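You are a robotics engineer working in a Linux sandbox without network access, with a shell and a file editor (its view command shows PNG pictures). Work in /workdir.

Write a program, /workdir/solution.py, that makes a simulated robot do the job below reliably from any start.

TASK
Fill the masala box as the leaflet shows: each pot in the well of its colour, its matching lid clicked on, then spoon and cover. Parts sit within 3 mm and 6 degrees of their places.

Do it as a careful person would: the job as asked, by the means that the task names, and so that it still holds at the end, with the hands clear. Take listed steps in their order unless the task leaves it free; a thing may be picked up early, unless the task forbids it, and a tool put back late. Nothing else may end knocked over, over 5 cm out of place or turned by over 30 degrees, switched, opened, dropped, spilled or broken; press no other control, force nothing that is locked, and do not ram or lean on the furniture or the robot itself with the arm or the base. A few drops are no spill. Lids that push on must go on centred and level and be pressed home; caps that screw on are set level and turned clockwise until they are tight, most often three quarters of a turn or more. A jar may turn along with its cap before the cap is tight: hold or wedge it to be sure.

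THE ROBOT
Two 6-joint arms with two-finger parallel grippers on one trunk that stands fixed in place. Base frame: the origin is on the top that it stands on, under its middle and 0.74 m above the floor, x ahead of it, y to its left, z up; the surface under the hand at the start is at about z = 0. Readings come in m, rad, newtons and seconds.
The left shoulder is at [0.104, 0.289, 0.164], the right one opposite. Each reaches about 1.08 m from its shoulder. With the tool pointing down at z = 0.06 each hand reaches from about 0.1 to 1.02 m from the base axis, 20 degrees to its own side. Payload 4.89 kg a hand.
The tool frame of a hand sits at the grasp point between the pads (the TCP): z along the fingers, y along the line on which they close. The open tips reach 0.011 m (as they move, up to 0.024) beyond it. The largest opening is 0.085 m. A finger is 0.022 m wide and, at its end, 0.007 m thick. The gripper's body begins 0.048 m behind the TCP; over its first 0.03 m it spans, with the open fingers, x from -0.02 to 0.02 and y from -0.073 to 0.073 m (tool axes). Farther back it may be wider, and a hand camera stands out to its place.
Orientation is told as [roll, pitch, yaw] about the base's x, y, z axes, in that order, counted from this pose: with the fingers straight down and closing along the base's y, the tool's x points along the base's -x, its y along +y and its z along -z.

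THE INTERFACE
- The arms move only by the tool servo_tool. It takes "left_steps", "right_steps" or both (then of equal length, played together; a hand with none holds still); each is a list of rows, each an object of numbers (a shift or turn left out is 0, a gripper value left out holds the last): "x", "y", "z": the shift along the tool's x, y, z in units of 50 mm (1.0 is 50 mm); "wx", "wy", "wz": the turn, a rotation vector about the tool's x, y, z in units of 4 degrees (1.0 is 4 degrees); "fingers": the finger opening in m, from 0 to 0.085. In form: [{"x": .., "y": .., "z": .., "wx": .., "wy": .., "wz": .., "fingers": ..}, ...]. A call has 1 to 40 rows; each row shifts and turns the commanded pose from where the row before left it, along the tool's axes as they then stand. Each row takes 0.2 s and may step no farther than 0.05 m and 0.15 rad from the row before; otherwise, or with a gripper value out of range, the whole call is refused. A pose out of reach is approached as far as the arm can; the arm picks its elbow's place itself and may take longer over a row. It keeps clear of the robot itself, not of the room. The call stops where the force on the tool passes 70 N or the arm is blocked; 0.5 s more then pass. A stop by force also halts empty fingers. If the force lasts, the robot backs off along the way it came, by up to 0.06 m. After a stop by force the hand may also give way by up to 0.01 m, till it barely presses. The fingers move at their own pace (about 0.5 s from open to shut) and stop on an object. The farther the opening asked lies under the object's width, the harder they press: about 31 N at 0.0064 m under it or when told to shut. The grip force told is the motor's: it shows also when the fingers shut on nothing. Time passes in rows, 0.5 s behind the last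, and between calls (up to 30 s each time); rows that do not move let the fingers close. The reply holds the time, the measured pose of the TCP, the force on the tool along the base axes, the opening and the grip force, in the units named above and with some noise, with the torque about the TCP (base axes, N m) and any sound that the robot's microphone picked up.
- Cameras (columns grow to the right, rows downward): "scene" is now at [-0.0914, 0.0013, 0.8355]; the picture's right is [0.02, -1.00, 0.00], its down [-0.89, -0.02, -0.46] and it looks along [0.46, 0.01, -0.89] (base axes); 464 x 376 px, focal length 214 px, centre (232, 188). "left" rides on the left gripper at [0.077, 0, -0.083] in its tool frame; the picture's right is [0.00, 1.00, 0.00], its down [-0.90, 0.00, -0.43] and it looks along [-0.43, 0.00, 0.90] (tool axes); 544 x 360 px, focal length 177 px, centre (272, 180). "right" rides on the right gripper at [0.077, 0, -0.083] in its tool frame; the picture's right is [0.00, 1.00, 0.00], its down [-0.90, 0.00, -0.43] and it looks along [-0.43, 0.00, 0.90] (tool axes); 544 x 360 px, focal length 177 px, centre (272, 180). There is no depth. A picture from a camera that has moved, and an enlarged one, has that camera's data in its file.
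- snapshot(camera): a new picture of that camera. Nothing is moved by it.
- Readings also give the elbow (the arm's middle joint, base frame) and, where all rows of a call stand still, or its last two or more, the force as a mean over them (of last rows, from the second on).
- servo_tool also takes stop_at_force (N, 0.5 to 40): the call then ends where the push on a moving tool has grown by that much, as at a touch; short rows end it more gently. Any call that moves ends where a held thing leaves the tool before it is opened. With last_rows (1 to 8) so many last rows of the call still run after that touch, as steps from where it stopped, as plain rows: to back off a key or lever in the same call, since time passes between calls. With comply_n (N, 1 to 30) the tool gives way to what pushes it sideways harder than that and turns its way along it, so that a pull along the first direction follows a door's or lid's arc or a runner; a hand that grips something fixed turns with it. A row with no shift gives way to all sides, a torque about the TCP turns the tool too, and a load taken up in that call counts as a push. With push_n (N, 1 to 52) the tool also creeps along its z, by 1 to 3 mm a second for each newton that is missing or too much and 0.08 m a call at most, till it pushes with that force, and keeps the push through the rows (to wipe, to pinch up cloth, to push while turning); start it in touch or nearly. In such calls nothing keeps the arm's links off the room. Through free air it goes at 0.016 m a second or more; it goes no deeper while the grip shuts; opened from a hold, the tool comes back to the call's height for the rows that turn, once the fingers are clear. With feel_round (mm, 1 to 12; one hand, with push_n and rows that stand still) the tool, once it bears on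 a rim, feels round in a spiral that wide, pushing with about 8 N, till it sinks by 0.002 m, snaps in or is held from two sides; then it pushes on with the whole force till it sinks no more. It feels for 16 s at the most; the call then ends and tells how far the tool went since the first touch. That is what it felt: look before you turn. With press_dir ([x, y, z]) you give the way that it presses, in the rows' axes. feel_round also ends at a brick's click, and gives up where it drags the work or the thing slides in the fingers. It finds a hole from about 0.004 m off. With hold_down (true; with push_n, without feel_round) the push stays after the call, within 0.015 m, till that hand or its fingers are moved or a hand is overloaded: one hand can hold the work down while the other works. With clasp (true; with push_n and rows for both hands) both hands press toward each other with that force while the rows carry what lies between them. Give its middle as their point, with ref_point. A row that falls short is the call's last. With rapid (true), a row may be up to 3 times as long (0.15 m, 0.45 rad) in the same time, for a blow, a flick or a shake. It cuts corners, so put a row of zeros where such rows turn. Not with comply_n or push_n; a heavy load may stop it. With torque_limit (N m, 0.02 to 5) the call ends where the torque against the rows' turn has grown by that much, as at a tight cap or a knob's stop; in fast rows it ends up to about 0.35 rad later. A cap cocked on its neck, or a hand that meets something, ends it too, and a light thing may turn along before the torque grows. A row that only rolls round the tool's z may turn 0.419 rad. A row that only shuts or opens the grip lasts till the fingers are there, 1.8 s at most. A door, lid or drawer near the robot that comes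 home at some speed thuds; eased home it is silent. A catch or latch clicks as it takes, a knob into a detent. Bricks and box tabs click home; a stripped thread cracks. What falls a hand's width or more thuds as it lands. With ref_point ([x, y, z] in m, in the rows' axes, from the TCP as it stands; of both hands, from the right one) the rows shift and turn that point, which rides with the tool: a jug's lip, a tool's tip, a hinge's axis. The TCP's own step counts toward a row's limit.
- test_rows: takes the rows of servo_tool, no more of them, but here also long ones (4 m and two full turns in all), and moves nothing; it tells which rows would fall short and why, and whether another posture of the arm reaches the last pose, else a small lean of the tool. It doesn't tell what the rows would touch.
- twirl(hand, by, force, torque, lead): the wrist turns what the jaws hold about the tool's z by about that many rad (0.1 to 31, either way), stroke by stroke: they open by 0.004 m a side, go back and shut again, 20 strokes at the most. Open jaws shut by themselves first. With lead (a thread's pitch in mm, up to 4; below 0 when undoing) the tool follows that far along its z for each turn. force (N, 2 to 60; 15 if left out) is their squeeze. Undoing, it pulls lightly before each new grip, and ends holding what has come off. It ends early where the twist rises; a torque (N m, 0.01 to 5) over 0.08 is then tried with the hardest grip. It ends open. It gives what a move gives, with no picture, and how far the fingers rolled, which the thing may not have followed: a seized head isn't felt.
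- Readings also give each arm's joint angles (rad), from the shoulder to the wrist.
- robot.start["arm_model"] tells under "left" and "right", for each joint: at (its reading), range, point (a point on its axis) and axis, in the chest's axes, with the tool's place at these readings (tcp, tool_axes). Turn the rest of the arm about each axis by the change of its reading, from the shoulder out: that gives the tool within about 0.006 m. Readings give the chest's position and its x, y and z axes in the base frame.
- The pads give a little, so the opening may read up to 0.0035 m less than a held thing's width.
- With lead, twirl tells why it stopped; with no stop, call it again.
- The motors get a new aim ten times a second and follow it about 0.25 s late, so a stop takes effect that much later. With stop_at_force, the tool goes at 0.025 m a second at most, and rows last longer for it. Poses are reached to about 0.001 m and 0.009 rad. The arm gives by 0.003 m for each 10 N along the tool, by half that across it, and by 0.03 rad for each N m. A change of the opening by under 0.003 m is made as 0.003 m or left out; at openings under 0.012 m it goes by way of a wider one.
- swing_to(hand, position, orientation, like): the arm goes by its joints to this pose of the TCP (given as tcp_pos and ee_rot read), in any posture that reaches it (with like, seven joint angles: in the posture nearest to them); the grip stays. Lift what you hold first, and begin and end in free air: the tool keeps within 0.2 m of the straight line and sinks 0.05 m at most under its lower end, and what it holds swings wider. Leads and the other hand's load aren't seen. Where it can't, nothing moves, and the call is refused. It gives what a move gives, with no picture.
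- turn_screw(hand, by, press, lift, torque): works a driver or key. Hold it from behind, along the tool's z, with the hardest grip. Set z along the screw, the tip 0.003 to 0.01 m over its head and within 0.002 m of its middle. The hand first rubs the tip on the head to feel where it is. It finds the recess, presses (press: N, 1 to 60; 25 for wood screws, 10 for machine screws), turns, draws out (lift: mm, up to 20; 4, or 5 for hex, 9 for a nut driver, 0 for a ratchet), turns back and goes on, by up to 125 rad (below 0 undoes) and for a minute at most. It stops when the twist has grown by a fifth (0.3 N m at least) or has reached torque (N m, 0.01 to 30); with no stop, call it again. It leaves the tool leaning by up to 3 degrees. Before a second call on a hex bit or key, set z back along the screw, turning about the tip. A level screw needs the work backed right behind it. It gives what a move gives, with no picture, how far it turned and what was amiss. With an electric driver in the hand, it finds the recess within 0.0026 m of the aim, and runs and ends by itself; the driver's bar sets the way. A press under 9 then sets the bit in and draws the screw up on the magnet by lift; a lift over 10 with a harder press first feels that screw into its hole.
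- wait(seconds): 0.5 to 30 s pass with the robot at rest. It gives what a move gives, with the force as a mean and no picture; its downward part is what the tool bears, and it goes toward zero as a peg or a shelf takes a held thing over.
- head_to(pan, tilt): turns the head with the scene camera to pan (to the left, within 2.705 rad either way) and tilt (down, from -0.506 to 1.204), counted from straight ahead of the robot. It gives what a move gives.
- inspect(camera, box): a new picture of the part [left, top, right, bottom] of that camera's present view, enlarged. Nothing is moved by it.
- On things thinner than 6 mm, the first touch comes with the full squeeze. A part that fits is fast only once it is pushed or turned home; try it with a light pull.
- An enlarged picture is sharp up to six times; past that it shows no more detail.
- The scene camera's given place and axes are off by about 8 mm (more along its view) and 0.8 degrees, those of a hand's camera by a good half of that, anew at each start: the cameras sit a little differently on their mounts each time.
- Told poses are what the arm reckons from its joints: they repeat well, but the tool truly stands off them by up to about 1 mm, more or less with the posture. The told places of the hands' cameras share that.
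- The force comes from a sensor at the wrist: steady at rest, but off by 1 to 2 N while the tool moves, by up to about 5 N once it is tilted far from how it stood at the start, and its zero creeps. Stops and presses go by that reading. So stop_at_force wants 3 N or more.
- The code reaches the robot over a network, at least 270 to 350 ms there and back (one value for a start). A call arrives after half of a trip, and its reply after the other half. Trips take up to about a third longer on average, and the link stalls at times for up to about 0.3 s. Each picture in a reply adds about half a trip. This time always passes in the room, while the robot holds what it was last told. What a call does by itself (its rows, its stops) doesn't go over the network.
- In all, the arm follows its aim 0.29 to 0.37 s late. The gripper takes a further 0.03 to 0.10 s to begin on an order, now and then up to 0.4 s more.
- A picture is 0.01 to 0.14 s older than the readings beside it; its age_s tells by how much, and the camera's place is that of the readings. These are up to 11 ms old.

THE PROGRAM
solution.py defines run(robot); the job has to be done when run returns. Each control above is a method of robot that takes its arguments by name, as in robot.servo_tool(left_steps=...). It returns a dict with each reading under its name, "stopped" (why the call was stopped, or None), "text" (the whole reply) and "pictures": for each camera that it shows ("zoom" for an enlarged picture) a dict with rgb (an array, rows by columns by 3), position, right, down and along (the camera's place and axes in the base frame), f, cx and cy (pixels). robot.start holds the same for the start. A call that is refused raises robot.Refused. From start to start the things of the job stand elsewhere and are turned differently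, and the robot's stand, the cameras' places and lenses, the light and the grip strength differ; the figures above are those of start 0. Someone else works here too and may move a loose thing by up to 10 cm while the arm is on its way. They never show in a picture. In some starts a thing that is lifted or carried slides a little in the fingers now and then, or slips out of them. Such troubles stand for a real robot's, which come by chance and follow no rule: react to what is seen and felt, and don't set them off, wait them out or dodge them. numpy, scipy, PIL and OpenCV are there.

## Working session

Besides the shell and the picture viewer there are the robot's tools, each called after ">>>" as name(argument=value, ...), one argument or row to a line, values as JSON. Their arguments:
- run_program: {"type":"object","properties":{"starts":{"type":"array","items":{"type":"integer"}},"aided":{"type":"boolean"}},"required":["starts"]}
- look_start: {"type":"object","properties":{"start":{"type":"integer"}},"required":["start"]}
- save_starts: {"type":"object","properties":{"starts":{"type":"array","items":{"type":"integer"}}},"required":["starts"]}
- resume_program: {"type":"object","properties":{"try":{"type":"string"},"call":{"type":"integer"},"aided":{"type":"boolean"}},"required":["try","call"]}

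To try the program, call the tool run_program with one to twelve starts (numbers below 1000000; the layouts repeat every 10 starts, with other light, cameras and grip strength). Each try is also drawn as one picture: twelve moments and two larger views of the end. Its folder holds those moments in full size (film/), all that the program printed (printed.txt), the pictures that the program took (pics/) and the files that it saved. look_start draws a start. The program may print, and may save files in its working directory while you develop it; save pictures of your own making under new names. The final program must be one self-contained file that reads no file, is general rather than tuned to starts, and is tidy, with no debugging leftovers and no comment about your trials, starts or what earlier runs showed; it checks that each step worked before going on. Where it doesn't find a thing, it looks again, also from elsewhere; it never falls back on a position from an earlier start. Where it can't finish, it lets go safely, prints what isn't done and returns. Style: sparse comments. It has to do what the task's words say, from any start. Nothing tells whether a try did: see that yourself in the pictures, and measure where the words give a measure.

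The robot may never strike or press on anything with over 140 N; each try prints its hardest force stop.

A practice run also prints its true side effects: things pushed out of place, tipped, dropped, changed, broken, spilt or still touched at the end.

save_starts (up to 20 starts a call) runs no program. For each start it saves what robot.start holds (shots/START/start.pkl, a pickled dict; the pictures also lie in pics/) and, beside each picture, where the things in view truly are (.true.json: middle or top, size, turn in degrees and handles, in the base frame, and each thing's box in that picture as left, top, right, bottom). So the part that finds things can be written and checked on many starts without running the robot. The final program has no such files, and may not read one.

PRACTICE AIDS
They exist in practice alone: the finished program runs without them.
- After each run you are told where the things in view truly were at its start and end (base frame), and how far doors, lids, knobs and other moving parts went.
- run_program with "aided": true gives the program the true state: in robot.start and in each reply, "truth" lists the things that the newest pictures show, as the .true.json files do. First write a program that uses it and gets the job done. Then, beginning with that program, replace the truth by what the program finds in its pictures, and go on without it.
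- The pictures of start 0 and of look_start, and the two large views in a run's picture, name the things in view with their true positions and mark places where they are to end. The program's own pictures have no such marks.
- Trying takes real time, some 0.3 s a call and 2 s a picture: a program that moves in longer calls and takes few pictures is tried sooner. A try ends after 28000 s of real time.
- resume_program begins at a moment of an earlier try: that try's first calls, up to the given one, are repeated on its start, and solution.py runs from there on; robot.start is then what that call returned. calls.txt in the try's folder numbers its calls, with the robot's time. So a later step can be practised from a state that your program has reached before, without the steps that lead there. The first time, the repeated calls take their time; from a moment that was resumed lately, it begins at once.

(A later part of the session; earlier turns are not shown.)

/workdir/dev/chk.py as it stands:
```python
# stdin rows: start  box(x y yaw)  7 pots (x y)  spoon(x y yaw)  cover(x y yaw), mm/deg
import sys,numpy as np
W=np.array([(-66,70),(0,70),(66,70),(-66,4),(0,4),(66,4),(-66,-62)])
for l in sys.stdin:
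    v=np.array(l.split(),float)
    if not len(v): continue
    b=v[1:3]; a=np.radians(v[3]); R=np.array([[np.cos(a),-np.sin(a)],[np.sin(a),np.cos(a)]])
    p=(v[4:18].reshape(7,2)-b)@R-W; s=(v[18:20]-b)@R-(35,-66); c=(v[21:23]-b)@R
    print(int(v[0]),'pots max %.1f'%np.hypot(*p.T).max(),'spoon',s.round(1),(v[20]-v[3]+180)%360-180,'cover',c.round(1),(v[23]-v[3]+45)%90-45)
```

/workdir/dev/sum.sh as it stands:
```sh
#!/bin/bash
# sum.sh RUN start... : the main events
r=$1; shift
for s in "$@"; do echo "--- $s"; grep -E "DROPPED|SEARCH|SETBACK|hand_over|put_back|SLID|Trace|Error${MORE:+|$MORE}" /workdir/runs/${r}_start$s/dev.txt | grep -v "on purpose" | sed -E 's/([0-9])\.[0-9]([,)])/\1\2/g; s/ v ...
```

>>> run_program(
  starts=[200,201,202,203,204,205,206,207,208,209,213,218],
  aided=true,
)

```text
start 200: the program ran to its end; ended at 759 s after 371 calls; force stops 0; side effects: none; picture: runs/026_start200/film.png
truly, at the start (base frame, m): masala box base middle [0.331, -0.008, 0.022], turned -178.0 degrees; turmeric pot middle [0.459, 0.329, 0.027], turned -90.0 degrees; chilli pot middle [0.388, 0.407, 0.027], turned -90.0 degrees; fenugreek pot middle [0.459, 0.173, 0.027], turned -90.0 degrees; cumin pot middle [0.388, 0.251, 0.027], turned -90.0 degrees; mustard pot middle [0.459, 0.407, 0.027], turned -90.0 degrees; salt pot middle [0.388, 0.329, 0.027], turned -90.0 degrees; rock salt pot middle [0.459, 0.251, 0.027], turned -90.0 degrees; wooden spice spoon middle [0.282, 0.407, 0.011], turned 0.0 degrees; masala box cover middle [0.354, -0.297, 0.042], turned -90.0 degrees; yellow spice lid middle [0.247, 0.251, 0.01], turned 90.0 degrees; red spice lid middle [0.318, 0.173, 0.01], turned 90.0 degrees; green spice lid middle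 [0.388, 0.173, 0.01], turned 90.0 degrees; black spice lid middle [0.318, 0.251, 0.01], turned 90.0 degrees; white spice lid middle [0.249, 0.163, 0.01], turned -84.0 degrees; pink spice lid middle [0.284, 0.337, 0.01], turned -117.0 degrees
truly, at the end (base frame, m): masala box base middle [0.331, -0.007, 0.022], turned -178.0 degrees; turmeric pot middle [0.399, -0.076, 0.043], turned -88.0 degrees; chilli pot middle [0.334, -0.078, 0.043], turned -89.0 degrees; fenugreek pot middle [0.268, -0.079, 0.043], turned -89.0 degrees; cumin pot middle [0.397, -0.01, 0.043], turned -133.0 degrees; mustard pot middle [0.33, -0.011, 0.043], turned -114.0 degrees; salt pot middle [0.266, -0.013, 0.043], turned -118.0 degrees; rock salt pot middle [0.396, 0.058, 0.043], turned -134.0 degrees; wooden spice spoon middle [0.296, 0.058, 0.045], turned -179.0 degrees; masala box cover middle [0.33, -0.007, 0.062], turned -88.0 degrees; yellow spice lid middle [0.399, -0.076, 0.063], turned 92.0 degrees; red spice lid middle [0.334, -0.078, 0.063], turned 82.0 degrees; green spice lid middle [0.268, -0.079, 0.063], turned 82.0 degrees; brown spice lid middle [0.397, -0.01, 0.063], turned -11.0 degrees; black spice lid middle [0.33, -0.011, 0.063], turned 61.0 degrees; white spice lid middle [0.266, -0.013, 0.063], turned 172.0 degrees
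The box is filled and covered.

start 201: the program ran to its end; ended at 725 s after 365 calls; force stops 0; side effects: none; picture: runs/026_start201/film.png
truly, at the start (base frame, m): masala box base middle [0.208, -0.109, 0.022], turned 96.0 degrees; turmeric pot middle [0.409, 0.279, 0.027], turned -90.0 degrees; chilli pot middle [0.338, 0.357, 0.027], turned -90.0 degrees; fenugreek pot middle [0.409, 0.123, 0.027], turned -90.0 degrees; cumin pot middle [0.338, 0.201, 0.027], turned -90.0 degrees; mustard pot middle [0.425, 0.366, 0.027], turned -42.0 degrees; salt pot middle [0.338, 0.279, 0.027], turned -90.0 degrees; rock salt pot middle [0.409, 0.201, 0.027], turned -90.0 degrees; wooden spice spoon middle [0.251, 0.352, 0.011], turned -1.0 degrees; masala box cover middle [0.34, -0.457, 0.042], turned 96.0 degrees; yellow spice lid middle [0.197, 0.201, 0.01], turned 90.0 degrees; red spice lid middle [0.268, 0.123, 0.01], turned 90.0 degrees; green spice lid middle [0.338, 0.123, 0.01], turned 90.0 degrees; brown spice lid middle [0.074, 0.272, 0.006], turned -175.0 degrees; black spice lid middle [0.268, 0.201, 0.01], turned 90.0 degrees; white spice lid middle [0.197, 0.123, 0.01], turned 90.0 degrees
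truly, at the end (base frame, m): masala box base middle [0.209, -0.11, 0.022], turned 96.0 degrees; turmeric pot middle [0.146, -0.182, 0.043], turned -99.0 degrees; chilli pot middle [0.14, -0.117, 0.043], turned -135.0 degrees; fenugreek pot middle [0.133, -0.052, 0.043], turned -114.0 degrees; cumin pot middle [0.212, -0.176, 0.043], turned -92.0 degrees; mustard pot middle [0.204, -0.112, 0.043], turned -54.0 degrees; salt pot middle [0.199, -0.045, 0.043], turned -129.0 degrees; rock salt pot middle [0.278, -0.168, 0.043], turned -98.0 degrees; wooden spice spoon middle [0.271, -0.069, 0.045], turned 96.0 degrees; masala box cover middle [0.209, -0.111, 0.062], turned 95.0 degrees; yellow spice lid middle [0.146, -0.182, 0.063], turned 46.0 degrees; red spice lid middle [0.14, -0.117, 0.063], turned -14.0 degrees; green spice lid middle [0.133, -0.052, 0.063], turned 101.0 degrees; brown spice lid middle [0.212, -0.176, 0.063], turned -55.0 degrees; black spice lid middle [0.204, -0.112, 0.063], turned 50.0 degrees; white spice lid middle [0.199, -0.045, 0.063], turned 11.0 degrees
The box is filled and covered.

start 202: the program ran to its end; ended at 677 s after 355 calls; force stops 0; side effects: none; picture: runs/026_start202/film.png
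truly, at the start (base frame, m): masala box base middle [0.27, -0.085, 0.022], turned -70.0 degrees; turmeric pot middle [0.409, 0.279, 0.027], turned -90.0 degrees; chilli pot middle [0.338, 0.357, 0.027], turned -90.0 degrees; fenugreek pot middle [0.409, 0.123, 0.027], turned -90.0 degrees; cumin pot middle [0.338, 0.201, 0.027], turned -90.0 degrees; mustard pot middle [0.424, 0.356, 0.027], turned 8.0 degrees; salt pot middle [0.338, 0.279, 0.027], turned -90.0 degrees; rock salt pot middle [0.42, 0.189, 0.027], turned 17.0 degrees; wooden spice spoon middle [0.232, 0.357, 0.011], turned 0.0 degrees; masala box cover middle [0.305, -0.428, 0.042], turned 99.0 degrees; yellow spice lid middle [0.197, 0.201, 0.01], turned 90.0 degrees; red spice lid middle [0.268, 0.123, 0.01], turned 90.0 degrees; green spice lid middle [0.338, 0.123, 0.01], turned 90.0 degrees; brown spice lid middle [0.047, 0.261, 0.006], turned -85.0 degrees; black spice lid middle [0.268, 0.201, 0.01], turned 90.0 degrees; white spice lid middle [0.197, 0.123, 0.01], turned 90.0 degrees
truly, at the end (base frame, m): masala box base middle [0.27, -0.085, 0.022], turned -70.0 degrees; turmeric pot middle [0.311, 0.001, 0.043], turned -100.0 degrees; chilli pot middle [0.335, -0.06, 0.043], turned -100.0 degrees; fenugreek pot middle [0.36, -0.123, 0.043], turned -145.0 degrees; cumin pot middle [0.252, -0.022, 0.043], turned -100.0 degrees; mustard pot middle [0.274, -0.084, 0.043], turned -16.0 degrees; salt pot middle [0.298, -0.146, 0.043], turned -115.0 degrees; rock salt pot middle [0.19, -0.046, 0.043], turned 7.0 degrees; wooden spice spoon middle [0.221, -0.141, 0.045], turned -70.0 degrees; masala box cover middle [0.27, -0.086, 0.062], turned 110.0 degrees; yellow spice lid middle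 [0.311, 0.001, 0.063], turned 76.0 degrees; red spice lid middle [0.335, -0.06, 0.063], turned 30.0 degrees; green spice lid middle [0.36, -0.123, 0.063], turned 15.0 degrees; brown spice lid middle [0.252, -0.022, 0.063], turned -35.0 degrees; black spice lid middle [0.274, -0.084, 0.064], turned 65.0 degrees; white spice lid middle [0.298, -0.146, 0.063], turned 41.0 degrees
The box is filled and covered.

start 203: the program ran to its end; ended at 886 s after 452 calls; force stops 0; side effects: none; picture: runs/026_start203/film.png
truly, at the start (base frame, m): masala box base middle [0.291, 0.089, 0.022], turned -86.0 degrees; turmeric pot middle [0.45, 0.435, 0.027], turned -89.0 degrees; chilli pot middle [0.378, 0.512, 0.027], turned -89.0 degrees; fenugreek pot middle [0.454, 0.279, 0.027], turned -89.0 degrees; cumin pot middle [0.382, 0.356, 0.027], turned -89.0 degrees; mustard pot middle [0.449, 0.513, 0.027], turned -89.0 degrees; salt pot middle [0.38, 0.434, 0.027], turned -89.0 degrees; rock salt pot middle [0.452, 0.357, 0.027], turned -89.0 degrees; wooden spice spoon middle [0.272, 0.509, 0.011], turned 1.0 degrees; masala box cover middle [0.276, -0.201, 0.042], turned -78.0 degrees; yellow spice lid middle [0.24, 0.353, 0.01], turned 91.0 degrees; red spice lid middle [0.313, 0.276, 0.01], turned 91.0 degrees; green spice lid middle [0.383, 0.278, 0.01], turned 91.0 degrees; brown spice lid middle [0.165, 0.514, 0.006], turned -151.0 degrees; black spice lid middle [0.311, 0.354, 0.01], turned 91.0 degrees; white spice lid middle [0.242, 0.275, 0.01], turned 91.0 degrees
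truly, at the end (base frame, m): masala box base middle [0.291, 0.089, 0.022], turned -86.0 degrees; turmeric pot middle [0.357, 0.159, 0.043], turned -85.0 degrees; chilli pot middle [0.362, 0.093, 0.043], turned -130.0 degrees; fenugreek pot middle [0.365, 0.029, 0.043], turned -95.0 degrees; cumin pot middle [0.292, 0.154, 0.043], turned -78.0 degrees; mustard pot middle [0.295, 0.088, 0.043], turned -129.0 degrees; salt pot middle [0.299, 0.023, 0.043], turned -117.0 degrees; rock salt pot middle [0.225, 0.151, 0.043], turned -85.0 degrees; wooden spice spoon middle [0.227, 0.05, 0.045], turned -86.0 degrees; masala box cover middle [0.291, 0.089, 0.062], turned -87.0 degrees; yellow spice lid middle [0.357, 0.159, 0.063], turned 125.0 degrees; red spice lid middle [0.362, 0.093, 0.063], turned 90.0 degrees; green spice lid middle [0.365, 0.029, 0.063], turned -1.0 degrees; brown spice lid middle [0.292, 0.154, 0.063], turned -167.0 degrees; black spice lid middle [0.295, 0.088, 0.063], turned 50.0 degrees; white spice lid middle [0.299, 0.023, 0.064], turned 89.0 degrees
The box is filled and covered.

start 204: the program ran to its end; ended at 718 s after 359 calls; force stops 0; side effects: none; picture: runs/026_start204/film.png
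truly, at the start (base frame, m): masala box base middle [0.329, 0.083, 0.022], turned -85.0 degrees; turmeric pot middle [0.462, 0.448, 0.027], turned -118.0 degrees; chilli pot middle [0.37, 0.511, 0.027], turned -87.0 degrees; fenugreek pot middle [0.455, 0.282, 0.027], turned -87.0 degrees; cumin pot middle [0.38, 0.356, 0.027], turned -87.0 degrees; mustard pot middle [0.441, 0.516, 0.027], turned -87.0 degrees; salt pot middle [0.375, 0.433, 0.027], turned -87.0 degrees; rock salt pot middle [0.45, 0.36, 0.027], turned -87.0 degrees; wooden spice spoon middle [0.264, 0.505, 0.011], turned 3.0 degrees; masala box cover middle [0.233, -0.219, 0.042], turned 95.0 degrees; yellow spice lid middle [0.239, 0.347, 0.01], turned 93.0 degrees; red spice lid middle [0.314, 0.273, 0.01], turned 93.0 degrees; green spice lid middle [0.385, 0.278, 0.01], turned 93.0 degrees; brown spice lid middle [0.234, 0.425, 0.01], turned 93.0 degrees; black spice lid middle [0.309, 0.351, 0.01], turned 93.0 degrees; white spice lid middle [0.243, 0.269, 0.01], turned 93.0 degrees
truly, at the end (base frame, m): masala box base middle [0.33, 0.083, 0.022], turned -85.0 degrees; turmeric pot middle [0.395, 0.155, 0.043], turned -124.0 degrees; chilli pot middle [0.4, 0.089, 0.043], turned -127.0 degrees; fenugreek pot middle [0.406, 0.022, 0.043], turned -127.0 degrees; cumin pot middle [0.329, 0.149, 0.043], turned -82.0 degrees; mustard pot middle [0.334, 0.082, 0.043], turned -127.0 degrees; salt pot middle [0.34, 0.016, 0.043], turned -118.0 degrees; rock salt pot middle [0.263, 0.143, 0.043], turned -82.0 degrees; wooden spice spoon middle [0.267, 0.042, 0.045], turned -85.0 degrees; masala box cover middle [0.329, 0.082, 0.062], turned 95.0 degrees; yellow spice lid middle [0.395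, 0.155, 0.063], turned 143.0 degrees; red spice lid middle [0.4, 0.089, 0.063], turned -12.0 degrees; green spice lid middle [0.406, 0.022, 0.063], turned 178.0 degrees; brown spice lid middle [0.329, 0.149, 0.063], turned 98.0 degrees; black spice lid middle [0.334, 0.082, 0.063], turned 128.0 degrees; white spice lid middle [0.34, 0.016, 0.063], turned 79.0 degrees
The box is filled and covered.

start 205: the program ran to its end; ended at 687 s after 365 calls; force stops 0; side effects: none; picture: runs/026_start205/film.png
truly, at the start (base frame, m): masala box base middle [0.253, -0.039, 0.022], turned -82.0 degrees; turmeric pot middle [0.409, 0.329, 0.027], turned -90.0 degrees; chilli pot middle [0.338, 0.394, 0.027], turned -177.0 degrees; fenugreek pot middle [0.426, 0.181, 0.027], turned 81.0 degrees; cumin pot middle [0.338, 0.251, 0.027], turned -90.0 degrees; mustard pot middle [0.409, 0.407, 0.027], turned -90.0 degrees; salt pot middle [0.338, 0.329, 0.027], turned -90.0 degrees; rock salt pot middle [0.409, 0.251, 0.027], turned -90.0 degrees; wooden spice spoon middle [0.232, 0.407, 0.011], turned 0.0 degrees; masala box cover middle [0.317, -0.338, 0.042], turned -91.0 degrees; yellow spice lid middle [0.197, 0.251, 0.01], turned 90.0 degrees; red spice lid middle [0.268, 0.173, 0.01], turned 90.0 degrees; green spice lid middle [0.338, 0.173, 0.01], turned 90.0 degrees; brown spice lid middle [0.114, 0.275, 0.006], turned 35.0 degrees; black spice lid middle [0.268, 0.251, 0.01], turned 90.0 degrees; white spice lid middle [0.197, 0.173, 0.01], turned 90.0 degrees
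truly, at the end (base frame, m): masala box base middle [0.253, -0.039, 0.022], turned -82.0 degrees; turmeric pot middle [0.314, 0.035, 0.043], turned -97.0 degrees; chilli pot middle [0.323, -0.031, 0.043], turned 106.0 degrees; fenugreek pot middle [0.332, -0.094, 0.043], turned 51.0 degrees; cumin pot middle [0.249, 0.026, 0.043], turned -95.0 degrees; mustard pot middle [0.258, -0.039, 0.043], turned -121.0 degrees; salt pot middle [0.267, -0.105, 0.043], turned -127.0 degrees; rock salt pot middle [0.184, 0.017, 0.043], turned -97.0 degrees; wooden spice spoon middle [0.193, -0.083, 0.045], turned -82.0 degrees; masala box cover middle [0.252, -0.04, 0.062], turned -82.0 degrees; yellow spice lid middle [0.314, 0.035, 0.063], turned 103.0 degrees; red spice lid middle [0.323, -0.031, 0.063], turned 107.0 degrees; green spice lid middle [0.332, -0.094, 0.063], turned 91.0 degrees; brown spice lid middle [0.249, 0.026, 0.063], turned 41.0 degrees; black spice lid middle [0.258, -0.039, 0.063], turned 142.0 degrees; white spice lid middle [0.267, -0.105, 0.063], turned 28.0 degrees
The box is filled and covered.

start 206: the program ran to its end; ended at 753 s after 387 calls; force stops 0; side effects: none; picture: runs/026_start206/film.png
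truly, at the start (base frame, m): masala box base middle [0.204, -0.022, 0.022], turned 86.0 degrees; turmeric pot middle [0.459, 0.329, 0.027], turned -90.0 degrees; chilli pot middle [0.388, 0.407, 0.027], turned -90.0 degrees; fenugreek pot middle [0.459, 0.173, 0.027], turned -90.0 degrees; cumin pot middle [0.388, 0.251, 0.027], turned -90.0 degrees; mustard pot middle [0.477, 0.4, 0.027], turned -123.0 degrees; salt pot middle [0.388, 0.329, 0.027], turned -90.0 degrees; rock salt pot middle [0.459, 0.251, 0.027], turned -90.0 degrees; masala box cover middle [0.338, -0.384, 0.042], turned 0.0 degrees; yellow spice lid middle [0.247, 0.251, 0.01], turned 90.0 degrees; red spice lid middle [0.318, 0.173, 0.01], turned 90.0 degrees; green spice lid middle [0.388, 0.173, 0.01], turned 90.0 degrees; black spice lid middle [0.318, 0.251, 0.01], turned 90.0 degrees; white spice lid middle [0.247, 0.173, 0.01], turned 90.0 degrees; pink spice lid middle [0.318, 0.329, 0.01], turned 90.0 degrees; leaflet middle [0.626, 0.035, 0.133], turned -89.0 degrees
truly, at the end (base frame, m): masala box base middle [0.204, -0.021, 0.022], turned 86.0 degrees; turmeric pot middle [0.13, -0.084, 0.043], turned -84.0 degrees; chilli pot middle [0.135, -0.017, 0.043], turned -139.0 degrees; cumin pot middle [0.196, -0.087, 0.043], turned -94.0 degrees; mustard pot middle [0.201, -0.021, 0.043], turned -172.0 degrees; salt pot middle [0.205, 0.045, 0.043], turned -139.0 degrees; rock salt pot middle [0.26, -0.09, 0.043], turned -94.0 degrees; wooden spice spoon middle [0.272, 0.009, 0.045], turned 86.0 degrees; masala box cover middle [0.204, -0.021, 0.062], turned -4.0 degrees; yellow spice lid middle [0.13, -0.084, 0.063], turned 66.0 degrees; red spice lid middle [0.135, -0.017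, 0.063], turned 81.0 degrees; green spice lid middle [0.139, 0.048, 0.063], turned 66.0 degrees; brown spice lid middle [0.196, -0.087, 0.063], turned 38.0 degrees; black spice lid middle [0.201, -0.021, 0.063], turned 131.0 degrees; white spice lid middle [0.205, 0.045, 0.063], turned 1.0 degrees; pink spice lid middle [0.26, -0.09, 0.063], turned 71.0 degrees
The box is filled and covered.

start 207: the program ran to its end; ended at 757 s after 380 calls; force stops 0; side effects: none; picture: runs/026_start207/film.png
truly, at the start (base frame, m): masala box base middle [0.323, -0.065, 0.022], turned -90.0 degrees; turmeric pot middle [0.459, 0.279, 0.027], turned -90.0 degrees; chilli pot middle [0.388, 0.357, 0.027], turned -90.0 degrees; fenugreek pot middle [0.459, 0.123, 0.027], turned -90.0 degrees; cumin pot middle [0.388, 0.201, 0.027], turned -90.0 degrees; mustard pot middle [0.459, 0.357, 0.027], turned -90.0 degrees; salt pot middle [0.388, 0.279, 0.027], turned -90.0 degrees; rock salt pot middle [0.459, 0.201, 0.027], turned -90.0 degrees; wooden spice spoon middle [0.282, 0.357, 0.011], turned 0.0 degrees; masala box cover middle [0.338, -0.389, 0.042], turned 47.0 degrees; yellow spice lid middle [0.247, 0.201, 0.01], turned 90.0 degrees; red spice lid middle [0.318, 0.123, 0.01], turned 90.0 degrees; green spice lid middle [0.388, 0.123, 0.01], turned 90.0 degrees; black spice lid middle [0.318, 0.201, 0.01], turned 90.0 degrees; white spice lid middle [0.247, 0.123, 0.01], turned 90.0 degrees; pink spice lid middle [0.318, 0.279, 0.01], turned 90.0 degrees
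truly, at the end (base frame, m): masala box base middle [0.323, -0.066, 0.022], turned -90.0 degrees; turmeric pot middle [0.393, 0.0, 0.043], turned -90.0 degrees; chilli pot middle [0.394, -0.067, 0.043], turned -134.0 degrees; fenugreek pot middle [0.392, -0.132, 0.043], turned -121.0 degrees; cumin pot middle [0.328, 0.0, 0.043], turned -88.0 degrees; mustard pot middle [0.328, -0.067, 0.043], turned -135.0 degrees; salt pot middle [0.328, -0.132, 0.043], turned -135.0 degrees; rock salt pot middle [0.262, 0.0, 0.043], turned -79.0 degrees; wooden spice spoon middle [0.258, -0.103, 0.045], turned -91.0 degrees; masala box cover middle [0.323, -0.066, 0.062], turned 90.0 degrees; yellow spice lid middle [0.393, 0.0, 0.063], turned 90.0 degrees; red spice lid middle [0.394, -0.067, 0.063], turned 85.0 degrees; green spice lid middle [0.392, -0.132, 0.063], turned 84.0 degrees; brown spice lid middle [0.328, 0.0, 0.064], turned -150.0 degrees; black spice lid middle [0.328, -0.067, 0.064], turned 135.0 degrees; white spice lid middle [0.328, -0.132, 0.063], turned -5.0 degrees
The box is filled and covered.

start 208: the program ran to its end; ended at 727 s after 357 calls; force stops 0; side effects: none; picture: runs/026_start208/film.png
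truly, at the start (base frame, m): masala box base middle [0.286, -0.031, 0.022], turned 98.0 degrees; turmeric pot middle [0.459, 0.329, 0.027], turned -90.0 degrees; chilli pot middle [0.388, 0.419, 0.027], turned 114.0 degrees; fenugreek pot middle [0.459, 0.173, 0.027], turned -90.0 degrees; cumin pot middle [0.388, 0.251, 0.027], turned -90.0 degrees; mustard pot middle [0.459, 0.407, 0.027], turned -90.0 degrees; salt pot middle [0.388, 0.329, 0.027], turned -90.0 degrees; rock salt pot middle [0.459, 0.251, 0.027], turned -90.0 degrees; wooden spice spoon middle [0.282, 0.407, 0.011], turned 0.0 degrees; masala box cover middle [0.38, -0.386, 0.042], turned -93.0 degrees; yellow spice lid middle [0.247, 0.251, 0.01], turned 90.0 degrees; red spice lid middle [0.318, 0.173, 0.01], turned 90.0 degrees; green spice lid middle [0.388, 0.173, 0.01], turned 90.0 degrees; black spice lid middle [0.318, 0.251, 0.01], turned 90.0 degrees; white spice lid middle [0.247, 0.173, 0.01], turned 90.0 degrees; pink spice lid middle [0.318, 0.329, 0.01], turned 90.0 degrees
truly, at the end (base frame, m): masala box base middle [0.287, -0.032, 0.022], turned 98.0 degrees; turmeric pot middle [0.227, -0.107, 0.043], turned -97.0 degrees; chilli pot middle [0.217, -0.041, 0.043], turned 77.0 degrees; fenugreek pot middle [0.209, 0.024, 0.043], turned -127.0 degrees; cumin pot middle [0.293, -0.098, 0.043], turned -87.0 degrees; mustard pot middle [0.283, -0.033, 0.043], turned -115.0 degrees; salt pot middle [0.274, 0.032, 0.043], turned -127.0 degrees; rock salt pot middle [0.359, -0.089, 0.043], turned -96.0 degrees; wooden spice spoon middle [0.347, 0.013, 0.045], turned 99.0 degrees; masala box cover middle [0.287, -0.031, 0.062], turned -81.0 degrees; yellow spice lid middle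 [0.227, -0.107, 0.064], turned 98.0 degrees; red spice lid middle [0.217, -0.041, 0.063], turned -12.0 degrees; green spice lid middle [0.209, 0.024, 0.063], turned 60.0 degrees; brown spice lid middle [0.293, -0.098, 0.063], turned -132.0 degrees; black spice lid middle [0.283, -0.033, 0.063], turned 143.0 degrees; white spice lid middle [0.274, 0.032, 0.063], turned 89.0 degrees
The box is filled and covered.

start 209: the program ran to its end; ended at 688 s after 364 calls; force stops 0; side effects: none; picture: runs/026_start209/film.png
truly, at the start (base frame, m): masala box base middle [0.316, 0.072, 0.022], turned -87.0 degrees; turmeric pot middle [0.459, 0.429, 0.027], turned -90.0 degrees; chilli pot middle [0.388, 0.507, 0.027], turned -90.0 degrees; fenugreek pot middle [0.459, 0.273, 0.027], turned -90.0 degrees; cumin pot middle [0.388, 0.351, 0.027], turned -90.0 degrees; mustard pot middle [0.462, 0.517, 0.027], turned 107.0 degrees; salt pot middle [0.388, 0.429, 0.027], turned -90.0 degrees; rock salt pot middle [0.459, 0.351, 0.027], turned -90.0 degrees; wooden spice spoon middle [0.282, 0.507, 0.011], turned 0.0 degrees; masala box cover middle [0.256, -0.23, 0.042], turned -175.0 degrees; yellow spice lid middle [0.247, 0.351, 0.01], turned 90.0 degrees; red spice lid middle [0.318, 0.273, 0.01], turned 90.0 degrees; green spice lid middle [0.388, 0.273, 0.01], turned 90.0 degrees; brown spice lid middle [0.247, 0.429, 0.01], turned 90.0 degrees; black spice lid middle [0.318, 0.351, 0.01], turned 90.0 degrees; white spice lid middle [0.247, 0.273, 0.01], turned 90.0 degrees
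truly, at the end (base frame, m): masala box base middle [0.316, 0.072, 0.022], turned -87.0 degrees; turmeric pot middle [0.383, 0.142, 0.043], turned -86.0 degrees; chilli pot middle [0.387, 0.075, 0.043], turned -124.0 degrees; fenugreek pot middle [0.391, 0.011, 0.043], turned -133.0 degrees; cumin pot middle [0.317, 0.138, 0.043], turned -86.0 degrees; mustard pot middle [0.321, 0.071, 0.043], turned 77.0 degrees; salt pot middle [0.325, 0.005, 0.043], turned -132.0 degrees; rock salt pot middle [0.251, 0.133, 0.043], turned -87.0 degrees; wooden spice spoon middle [0.252, 0.033, 0.045], turned -87.0 degrees; masala box cover middle [0.317, 0.072, 0.062], turned -176.0 degrees; yellow spice lid middle [0.383, 0.142, 0.063], turned 124.0 degrees; red spice lid middle [0.387, 0.075, 0.063], turned 132.0 degrees; green spice lid middle [0.391, 0.011, 0.063], turned -2.0 degrees; brown spice lid middle [0.317, 0.138, 0.063], turned 78.0 degrees; black spice lid middle [0.321, 0.071, 0.063], turned 32.0 degrees; white spice lid middle [0.325, 0.005, 0.063], turned 88.0 degrees
The box is filled and covered.

start 213: the program ran to its end; ended at 707 s after 366 calls; force stops 0; side effects: none; picture: runs/026_start213/film.png
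truly, at the start (base frame, m): masala box base middle [0.291, 0.089, 0.022], turned -86.0 degrees; turmeric pot middle [0.45, 0.435, 0.027], turned -89.0 degrees; chilli pot middle [0.378, 0.512, 0.027], turned -89.0 degrees; fenugreek pot middle [0.454, 0.279, 0.027], turned -89.0 degrees; cumin pot middle [0.382, 0.356, 0.027], turned -89.0 degrees; mustard pot middle [0.449, 0.513, 0.027], turned -89.0 degrees; salt pot middle [0.38, 0.434, 0.027], turned -89.0 degrees; rock salt pot middle [0.452, 0.357, 0.027], turned -89.0 degrees; wooden spice spoon middle [0.272, 0.509, 0.011], turned 1.0 degrees; masala box cover middle [0.276, -0.201, 0.042], turned -78.0 degrees; yellow spice lid middle [0.24, 0.353, 0.01], turned 91.0 degrees; red spice lid middle [0.313, 0.276, 0.01], turned 91.0 degrees; green spice lid middle [0.383, 0.278, 0.01], turned 91.0 degrees; brown spice lid middle [0.165, 0.514, 0.006], turned -151.0 degrees; black spice lid middle [0.311, 0.354, 0.01], turned 91.0 degrees; white spice lid middle [0.242, 0.275, 0.01], turned 91.0 degrees
truly, at the end (base frame, m): masala box base middle [0.291, 0.089, 0.022], turned -86.0 degrees; turmeric pot middle [0.358, 0.159, 0.043], turned -82.0 degrees; chilli pot middle [0.361, 0.095, 0.043], turned -130.0 degrees; fenugreek pot middle [0.366, 0.027, 0.043], turned -115.0 degrees; cumin pot middle [0.292, 0.154, 0.043], turned -83.0 degrees; mustard pot middle [0.296, 0.089, 0.043], turned -130.0 degrees; salt pot middle [0.299, 0.023, 0.043], turned -122.0 degrees; rock salt pot middle [0.226, 0.151, 0.043], turned -85.0 degrees; wooden spice spoon middle [0.228, 0.05, 0.045], turned -86.0 degrees; masala box cover middle [0.291, 0.089, 0.062], turned -86.0 degrees; yellow spice lid middle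 [0.358, 0.159, 0.063], turned 140.0 degrees; red spice lid middle [0.361, 0.095, 0.063], turned -16.0 degrees; green spice lid middle [0.366, 0.027, 0.063], turned 175.0 degrees; brown spice lid middle [0.292, 0.154, 0.063], turned -123.0 degrees; black spice lid middle [0.296, 0.089, 0.063], turned 50.0 degrees; white spice lid middle [0.299, 0.023, 0.063], turned 89.0 degrees
The box is filled and covered.

start 218: the program ran to its end; ended at 866 s after 436 calls; force stops 0; side effects: none; picture: runs/026_start218/film.png
truly, at the start (base frame, m): masala box base middle [0.286, -0.031, 0.022], turned 98.0 degrees; turmeric pot middle [0.459, 0.329, 0.027], turned -90.0 degrees; chilli pot middle [0.388, 0.419, 0.027], turned 114.0 degrees; fenugreek pot middle [0.459, 0.173, 0.027], turned -90.0 degrees; cumin pot middle [0.388, 0.251, 0.027], turned -90.0 degrees; mustard pot middle [0.459, 0.407, 0.027], turned -90.0 degrees; salt pot middle [0.388, 0.329, 0.027], turned -90.0 degrees; rock salt pot middle [0.459, 0.251, 0.027], turned -90.0 degrees; wooden spice spoon middle [0.282, 0.407, 0.011], turned 0.0 degrees; masala box cover middle [0.38, -0.386, 0.042], turned -93.0 degrees; yellow spice lid middle [0.247, 0.251, 0.01], turned 90.0 degrees; red spice lid middle [0.318, 0.173, 0.01], turned 90.0 degrees; green spice lid middle [0.388, 0.173, 0.01], turned 90.0 degrees; brown spice lid middle [0.138, 0.275, 0.006], turned -146.0 degrees; black spice lid middle [0.318, 0.251, 0.01], turned 90.0 degrees; white spice lid middle [0.247, 0.173, 0.01], turned 90.0 degrees
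truly, at the end (base frame, m): masala box base middle [0.287, -0.031, 0.022], turned 98.0 degrees; turmeric pot middle [0.227, -0.107, 0.043], turned -100.0 degrees; chilli pot middle [0.218, -0.042, 0.043], turned 78.0 degrees; fenugreek pot middle [0.209, 0.024, 0.043], turned -127.0 degrees; cumin pot middle [0.293, -0.096, 0.043], turned -96.0 degrees; mustard pot middle [0.282, -0.031, 0.043], turned -126.0 degrees; salt pot middle [0.273, 0.034, 0.043], turned -133.0 degrees; rock salt pot middle [0.359, -0.088, 0.043], turned -97.0 degrees; wooden spice spoon middle [0.348, 0.013, 0.045], turned 98.0 degrees; masala box cover middle [0.287, -0.031, 0.062], turned -82.0 degrees; yellow spice lid middle [0.227, -0.108, 0.064], turned 30.0 degrees; red spice lid middle [0.218, -0.042, 0.063], turned 78.0 degrees; green spice lid middle [0.209, 0.024, 0.063], turned 18.0 degrees; brown spice lid middle [0.293, -0.096, 0.063], turned -174.0 degrees; black spice lid middle [0.282, -0.031, 0.063], turned 53.0 degrees; white spice lid middle [0.273, 0.034, 0.063], turned 14.0 degrees
The box is filled and covered.
```

```bash
cd /workdir; python3 dev/chk.py <<'E'
200 331 -7 -178 399 -76 334 -78 268 -79 397 -10 330 -11 266 -13 396 58 296 58 -179 330 -7 -88
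201 209 -110 96 146 -182 140 -117 133 -52 212 -176 204 -112 199 -45 278 -168 271 -69 96 209 -111 95
202 270 -85 -70 311 1 335 -60 360 -123 252 -22 274 -84 298 -146 190 -46 221 -141 -70 270 -86 110
203 291 89 -86 357 159 362 93 365 29 292 154 295 88 299 23 225 151 227 50 -86 291 89 -87
204 330 83 -85 395 155 400 89 406 22 329 149 334 82 340 16 263 143 267 42 -85 329 82 95
205 253 -39 -82 314 35 323 -31 332 -94 249 26 258 -39 267 -105 184 17 193 -83 -82 252 -40 -82
206 204 -21 86 130 -84 135 -17 139 48 196 -87 201 -21 205 45 260 -90 272 9 86 204 -21 -4
207 323 -66 -90 393 0 394 -67 392 -132 328 0 328 -67 328 -132 262 0 258 -103 -91 323 -66 90
208 287 -32 98 227 -107 217 -41 209 24 293 -98 283 -33 274 32 359 -89 347 13 99 287 -31 -81
209 316 72 -87 383 142 387 75 391 11 317 138 321 71 325 5 251 133 252 33 -87 317 72 -176
213 291 89 -86 358 159 361 95 366 27 292 154 296 89 299 23 226 151 228 50 -86 291 89 -86
218 287 -31 98 227 -107 218 -42 209 24 293 -96 282 -31 273 34 359 -88 348 13 98 287 -31 -82
E
W=130 dev/sum.sh 026 200 201 202 203 204 205 206 207 208 209 213 218 | sed 's/the left hand did not arrive (stopped in row/STOP row/' ; grep -E "(held|over|down|SEATED) spoon" runs/026_start207/dev.txt
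```

```text
200 pots max 1.4 spoon [-2.3 -0.2] -1.0 cover [ 1. -0.] 0.0
201 pots max 1.9 spoon [-0.7  0.1] 0.0 cover [-1.   0.1] -1.0
202 pots max 2.2 spoon [0.9 0.8] 0.0 cover [ 0.9 -0.3] 0.0
203 pots max 2.0 spoon [-0.6 -0.6] 0.0 cover [0. 0.] -1.0
204 pots max 1.6 spoon [ 0.4 -0.3] 0.0 cover [ 0.9 -1.1] 0.0
205 pots max 1.9 spoon [0.2 0.5] 0.0 cover [ 0.9 -1.1] 0.0
206 pots max 2.1 spoon [-0.3  0.3] 0.0 cover [0. 0.] 0.0
207 pots max 1.4 spoon [2. 1.] -1.0 cover [0. 0.] 0.0
208 pots max 1.4 spoon [1.2 0.3] 1.0 cover [ 1.  -0.1] 1.0
209 pots max 2.1 spoon [0.6 0. ] 0.0 cover [0.1 1. ] 1.0
213 pots max 2.0 spoon [-0.5  0.4] 0.0 cover [0. 0.] 0.0
218 pots max 1.4 spoon [ 0.1 -0.5] 0.0 cover [0. 0.] 0.0
--- 200
[238 476s] SLID brown lid (-0,-0,2,-0,-0,0) true (352,-39,93) f87 y-11 t0
[286 588s] SLID white lid (-1,-0,2,-0,-0,-0) true (305,-49,89) f82 y172 t1
[337 687s] SETBACK the spoon did not go in
--- 201
[90 173s] SLID green pot (-2,0,5,0,-0,0) true (179,-72,112) f89 y-114 t0
[240 456s] SLID brown lid (-1,0,-1,0,-0,0) true (242,-133,90) f84 y-54 t1
--- 202
--- 203
[87 166s] SETBACK STOP row 5 (left hand): the held thing left the tool; the commanded pose is 
[118 219s] SEARCH 4s green pot (453,293) 0 v109 2 (454,294,35)t12 (455,289,32)t24 true (454,293,27) f4 y-93 t0
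[126 239s] SETBACK STOP row 5 (left hand): the held thing left the tool; the commanded pose is
[167 319s] SEARCH 4s green pot (455,293) 0 v158 2 (455,293,26)t0 (456,293,26)t0 true (456,292,27) f4 y-89 t0
--- 204
[282 549s] SLID white lid (-0,-0,2,0,-0,0) true (370,-27,91) f84 y78 t1
--- 205
[222 394s] SLID green lid (-1,0,2,-0,-0,0) true (331,-97,71) f62 y92 t3
--- 206
[234 465s] SETBACK the brown lid is not where it was
--- 207
[317 622s] SETBACK the spoon is not where it was
--- 208
--- 209
--- 213
--- 218
[102 202s] SETBACK STOP row 5 (left hand): the held thing left the tool; the commanded pose is
[134 261s] SEARCH 6s brown pot (388,253) 0 v125 5 (388,253,26)t0 (388,253,26)t0 true (388,252,27) f4 y-90 t0
[159 318s] SETBACK STOP row 5 (left hand): the held thing left the tool; the commanded pose is
[190 375s] SEARCH 6s black pot (459,396) 0 v181 7 (459,396,26)t0 (459,396,26)t0 true (459,395,27) f4 y-89 t0
[348 674s]  held spoon (0.3,-0.1,-0.1,-0.0,-0.0,3.1) true (257.0,-153.0,90.0) f83 y-90 t0
[350 678s]  over spoon (0.3,1.0)
[352 682s]  held spoon (0.2,0.2,0.0,-0.0,0.0,-2.7) true (259.0,-100.0,50.0) f42 y-90 t1
[353 700s]  down spoon (3.6,0.6,-1.3,0.6,33.7,-10.8)
[356 703s]  SEATED spoon (2.6,1.0,0.0) y-0.6 true (258.0,-103.0,45.0) f38 y-91 t0
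```

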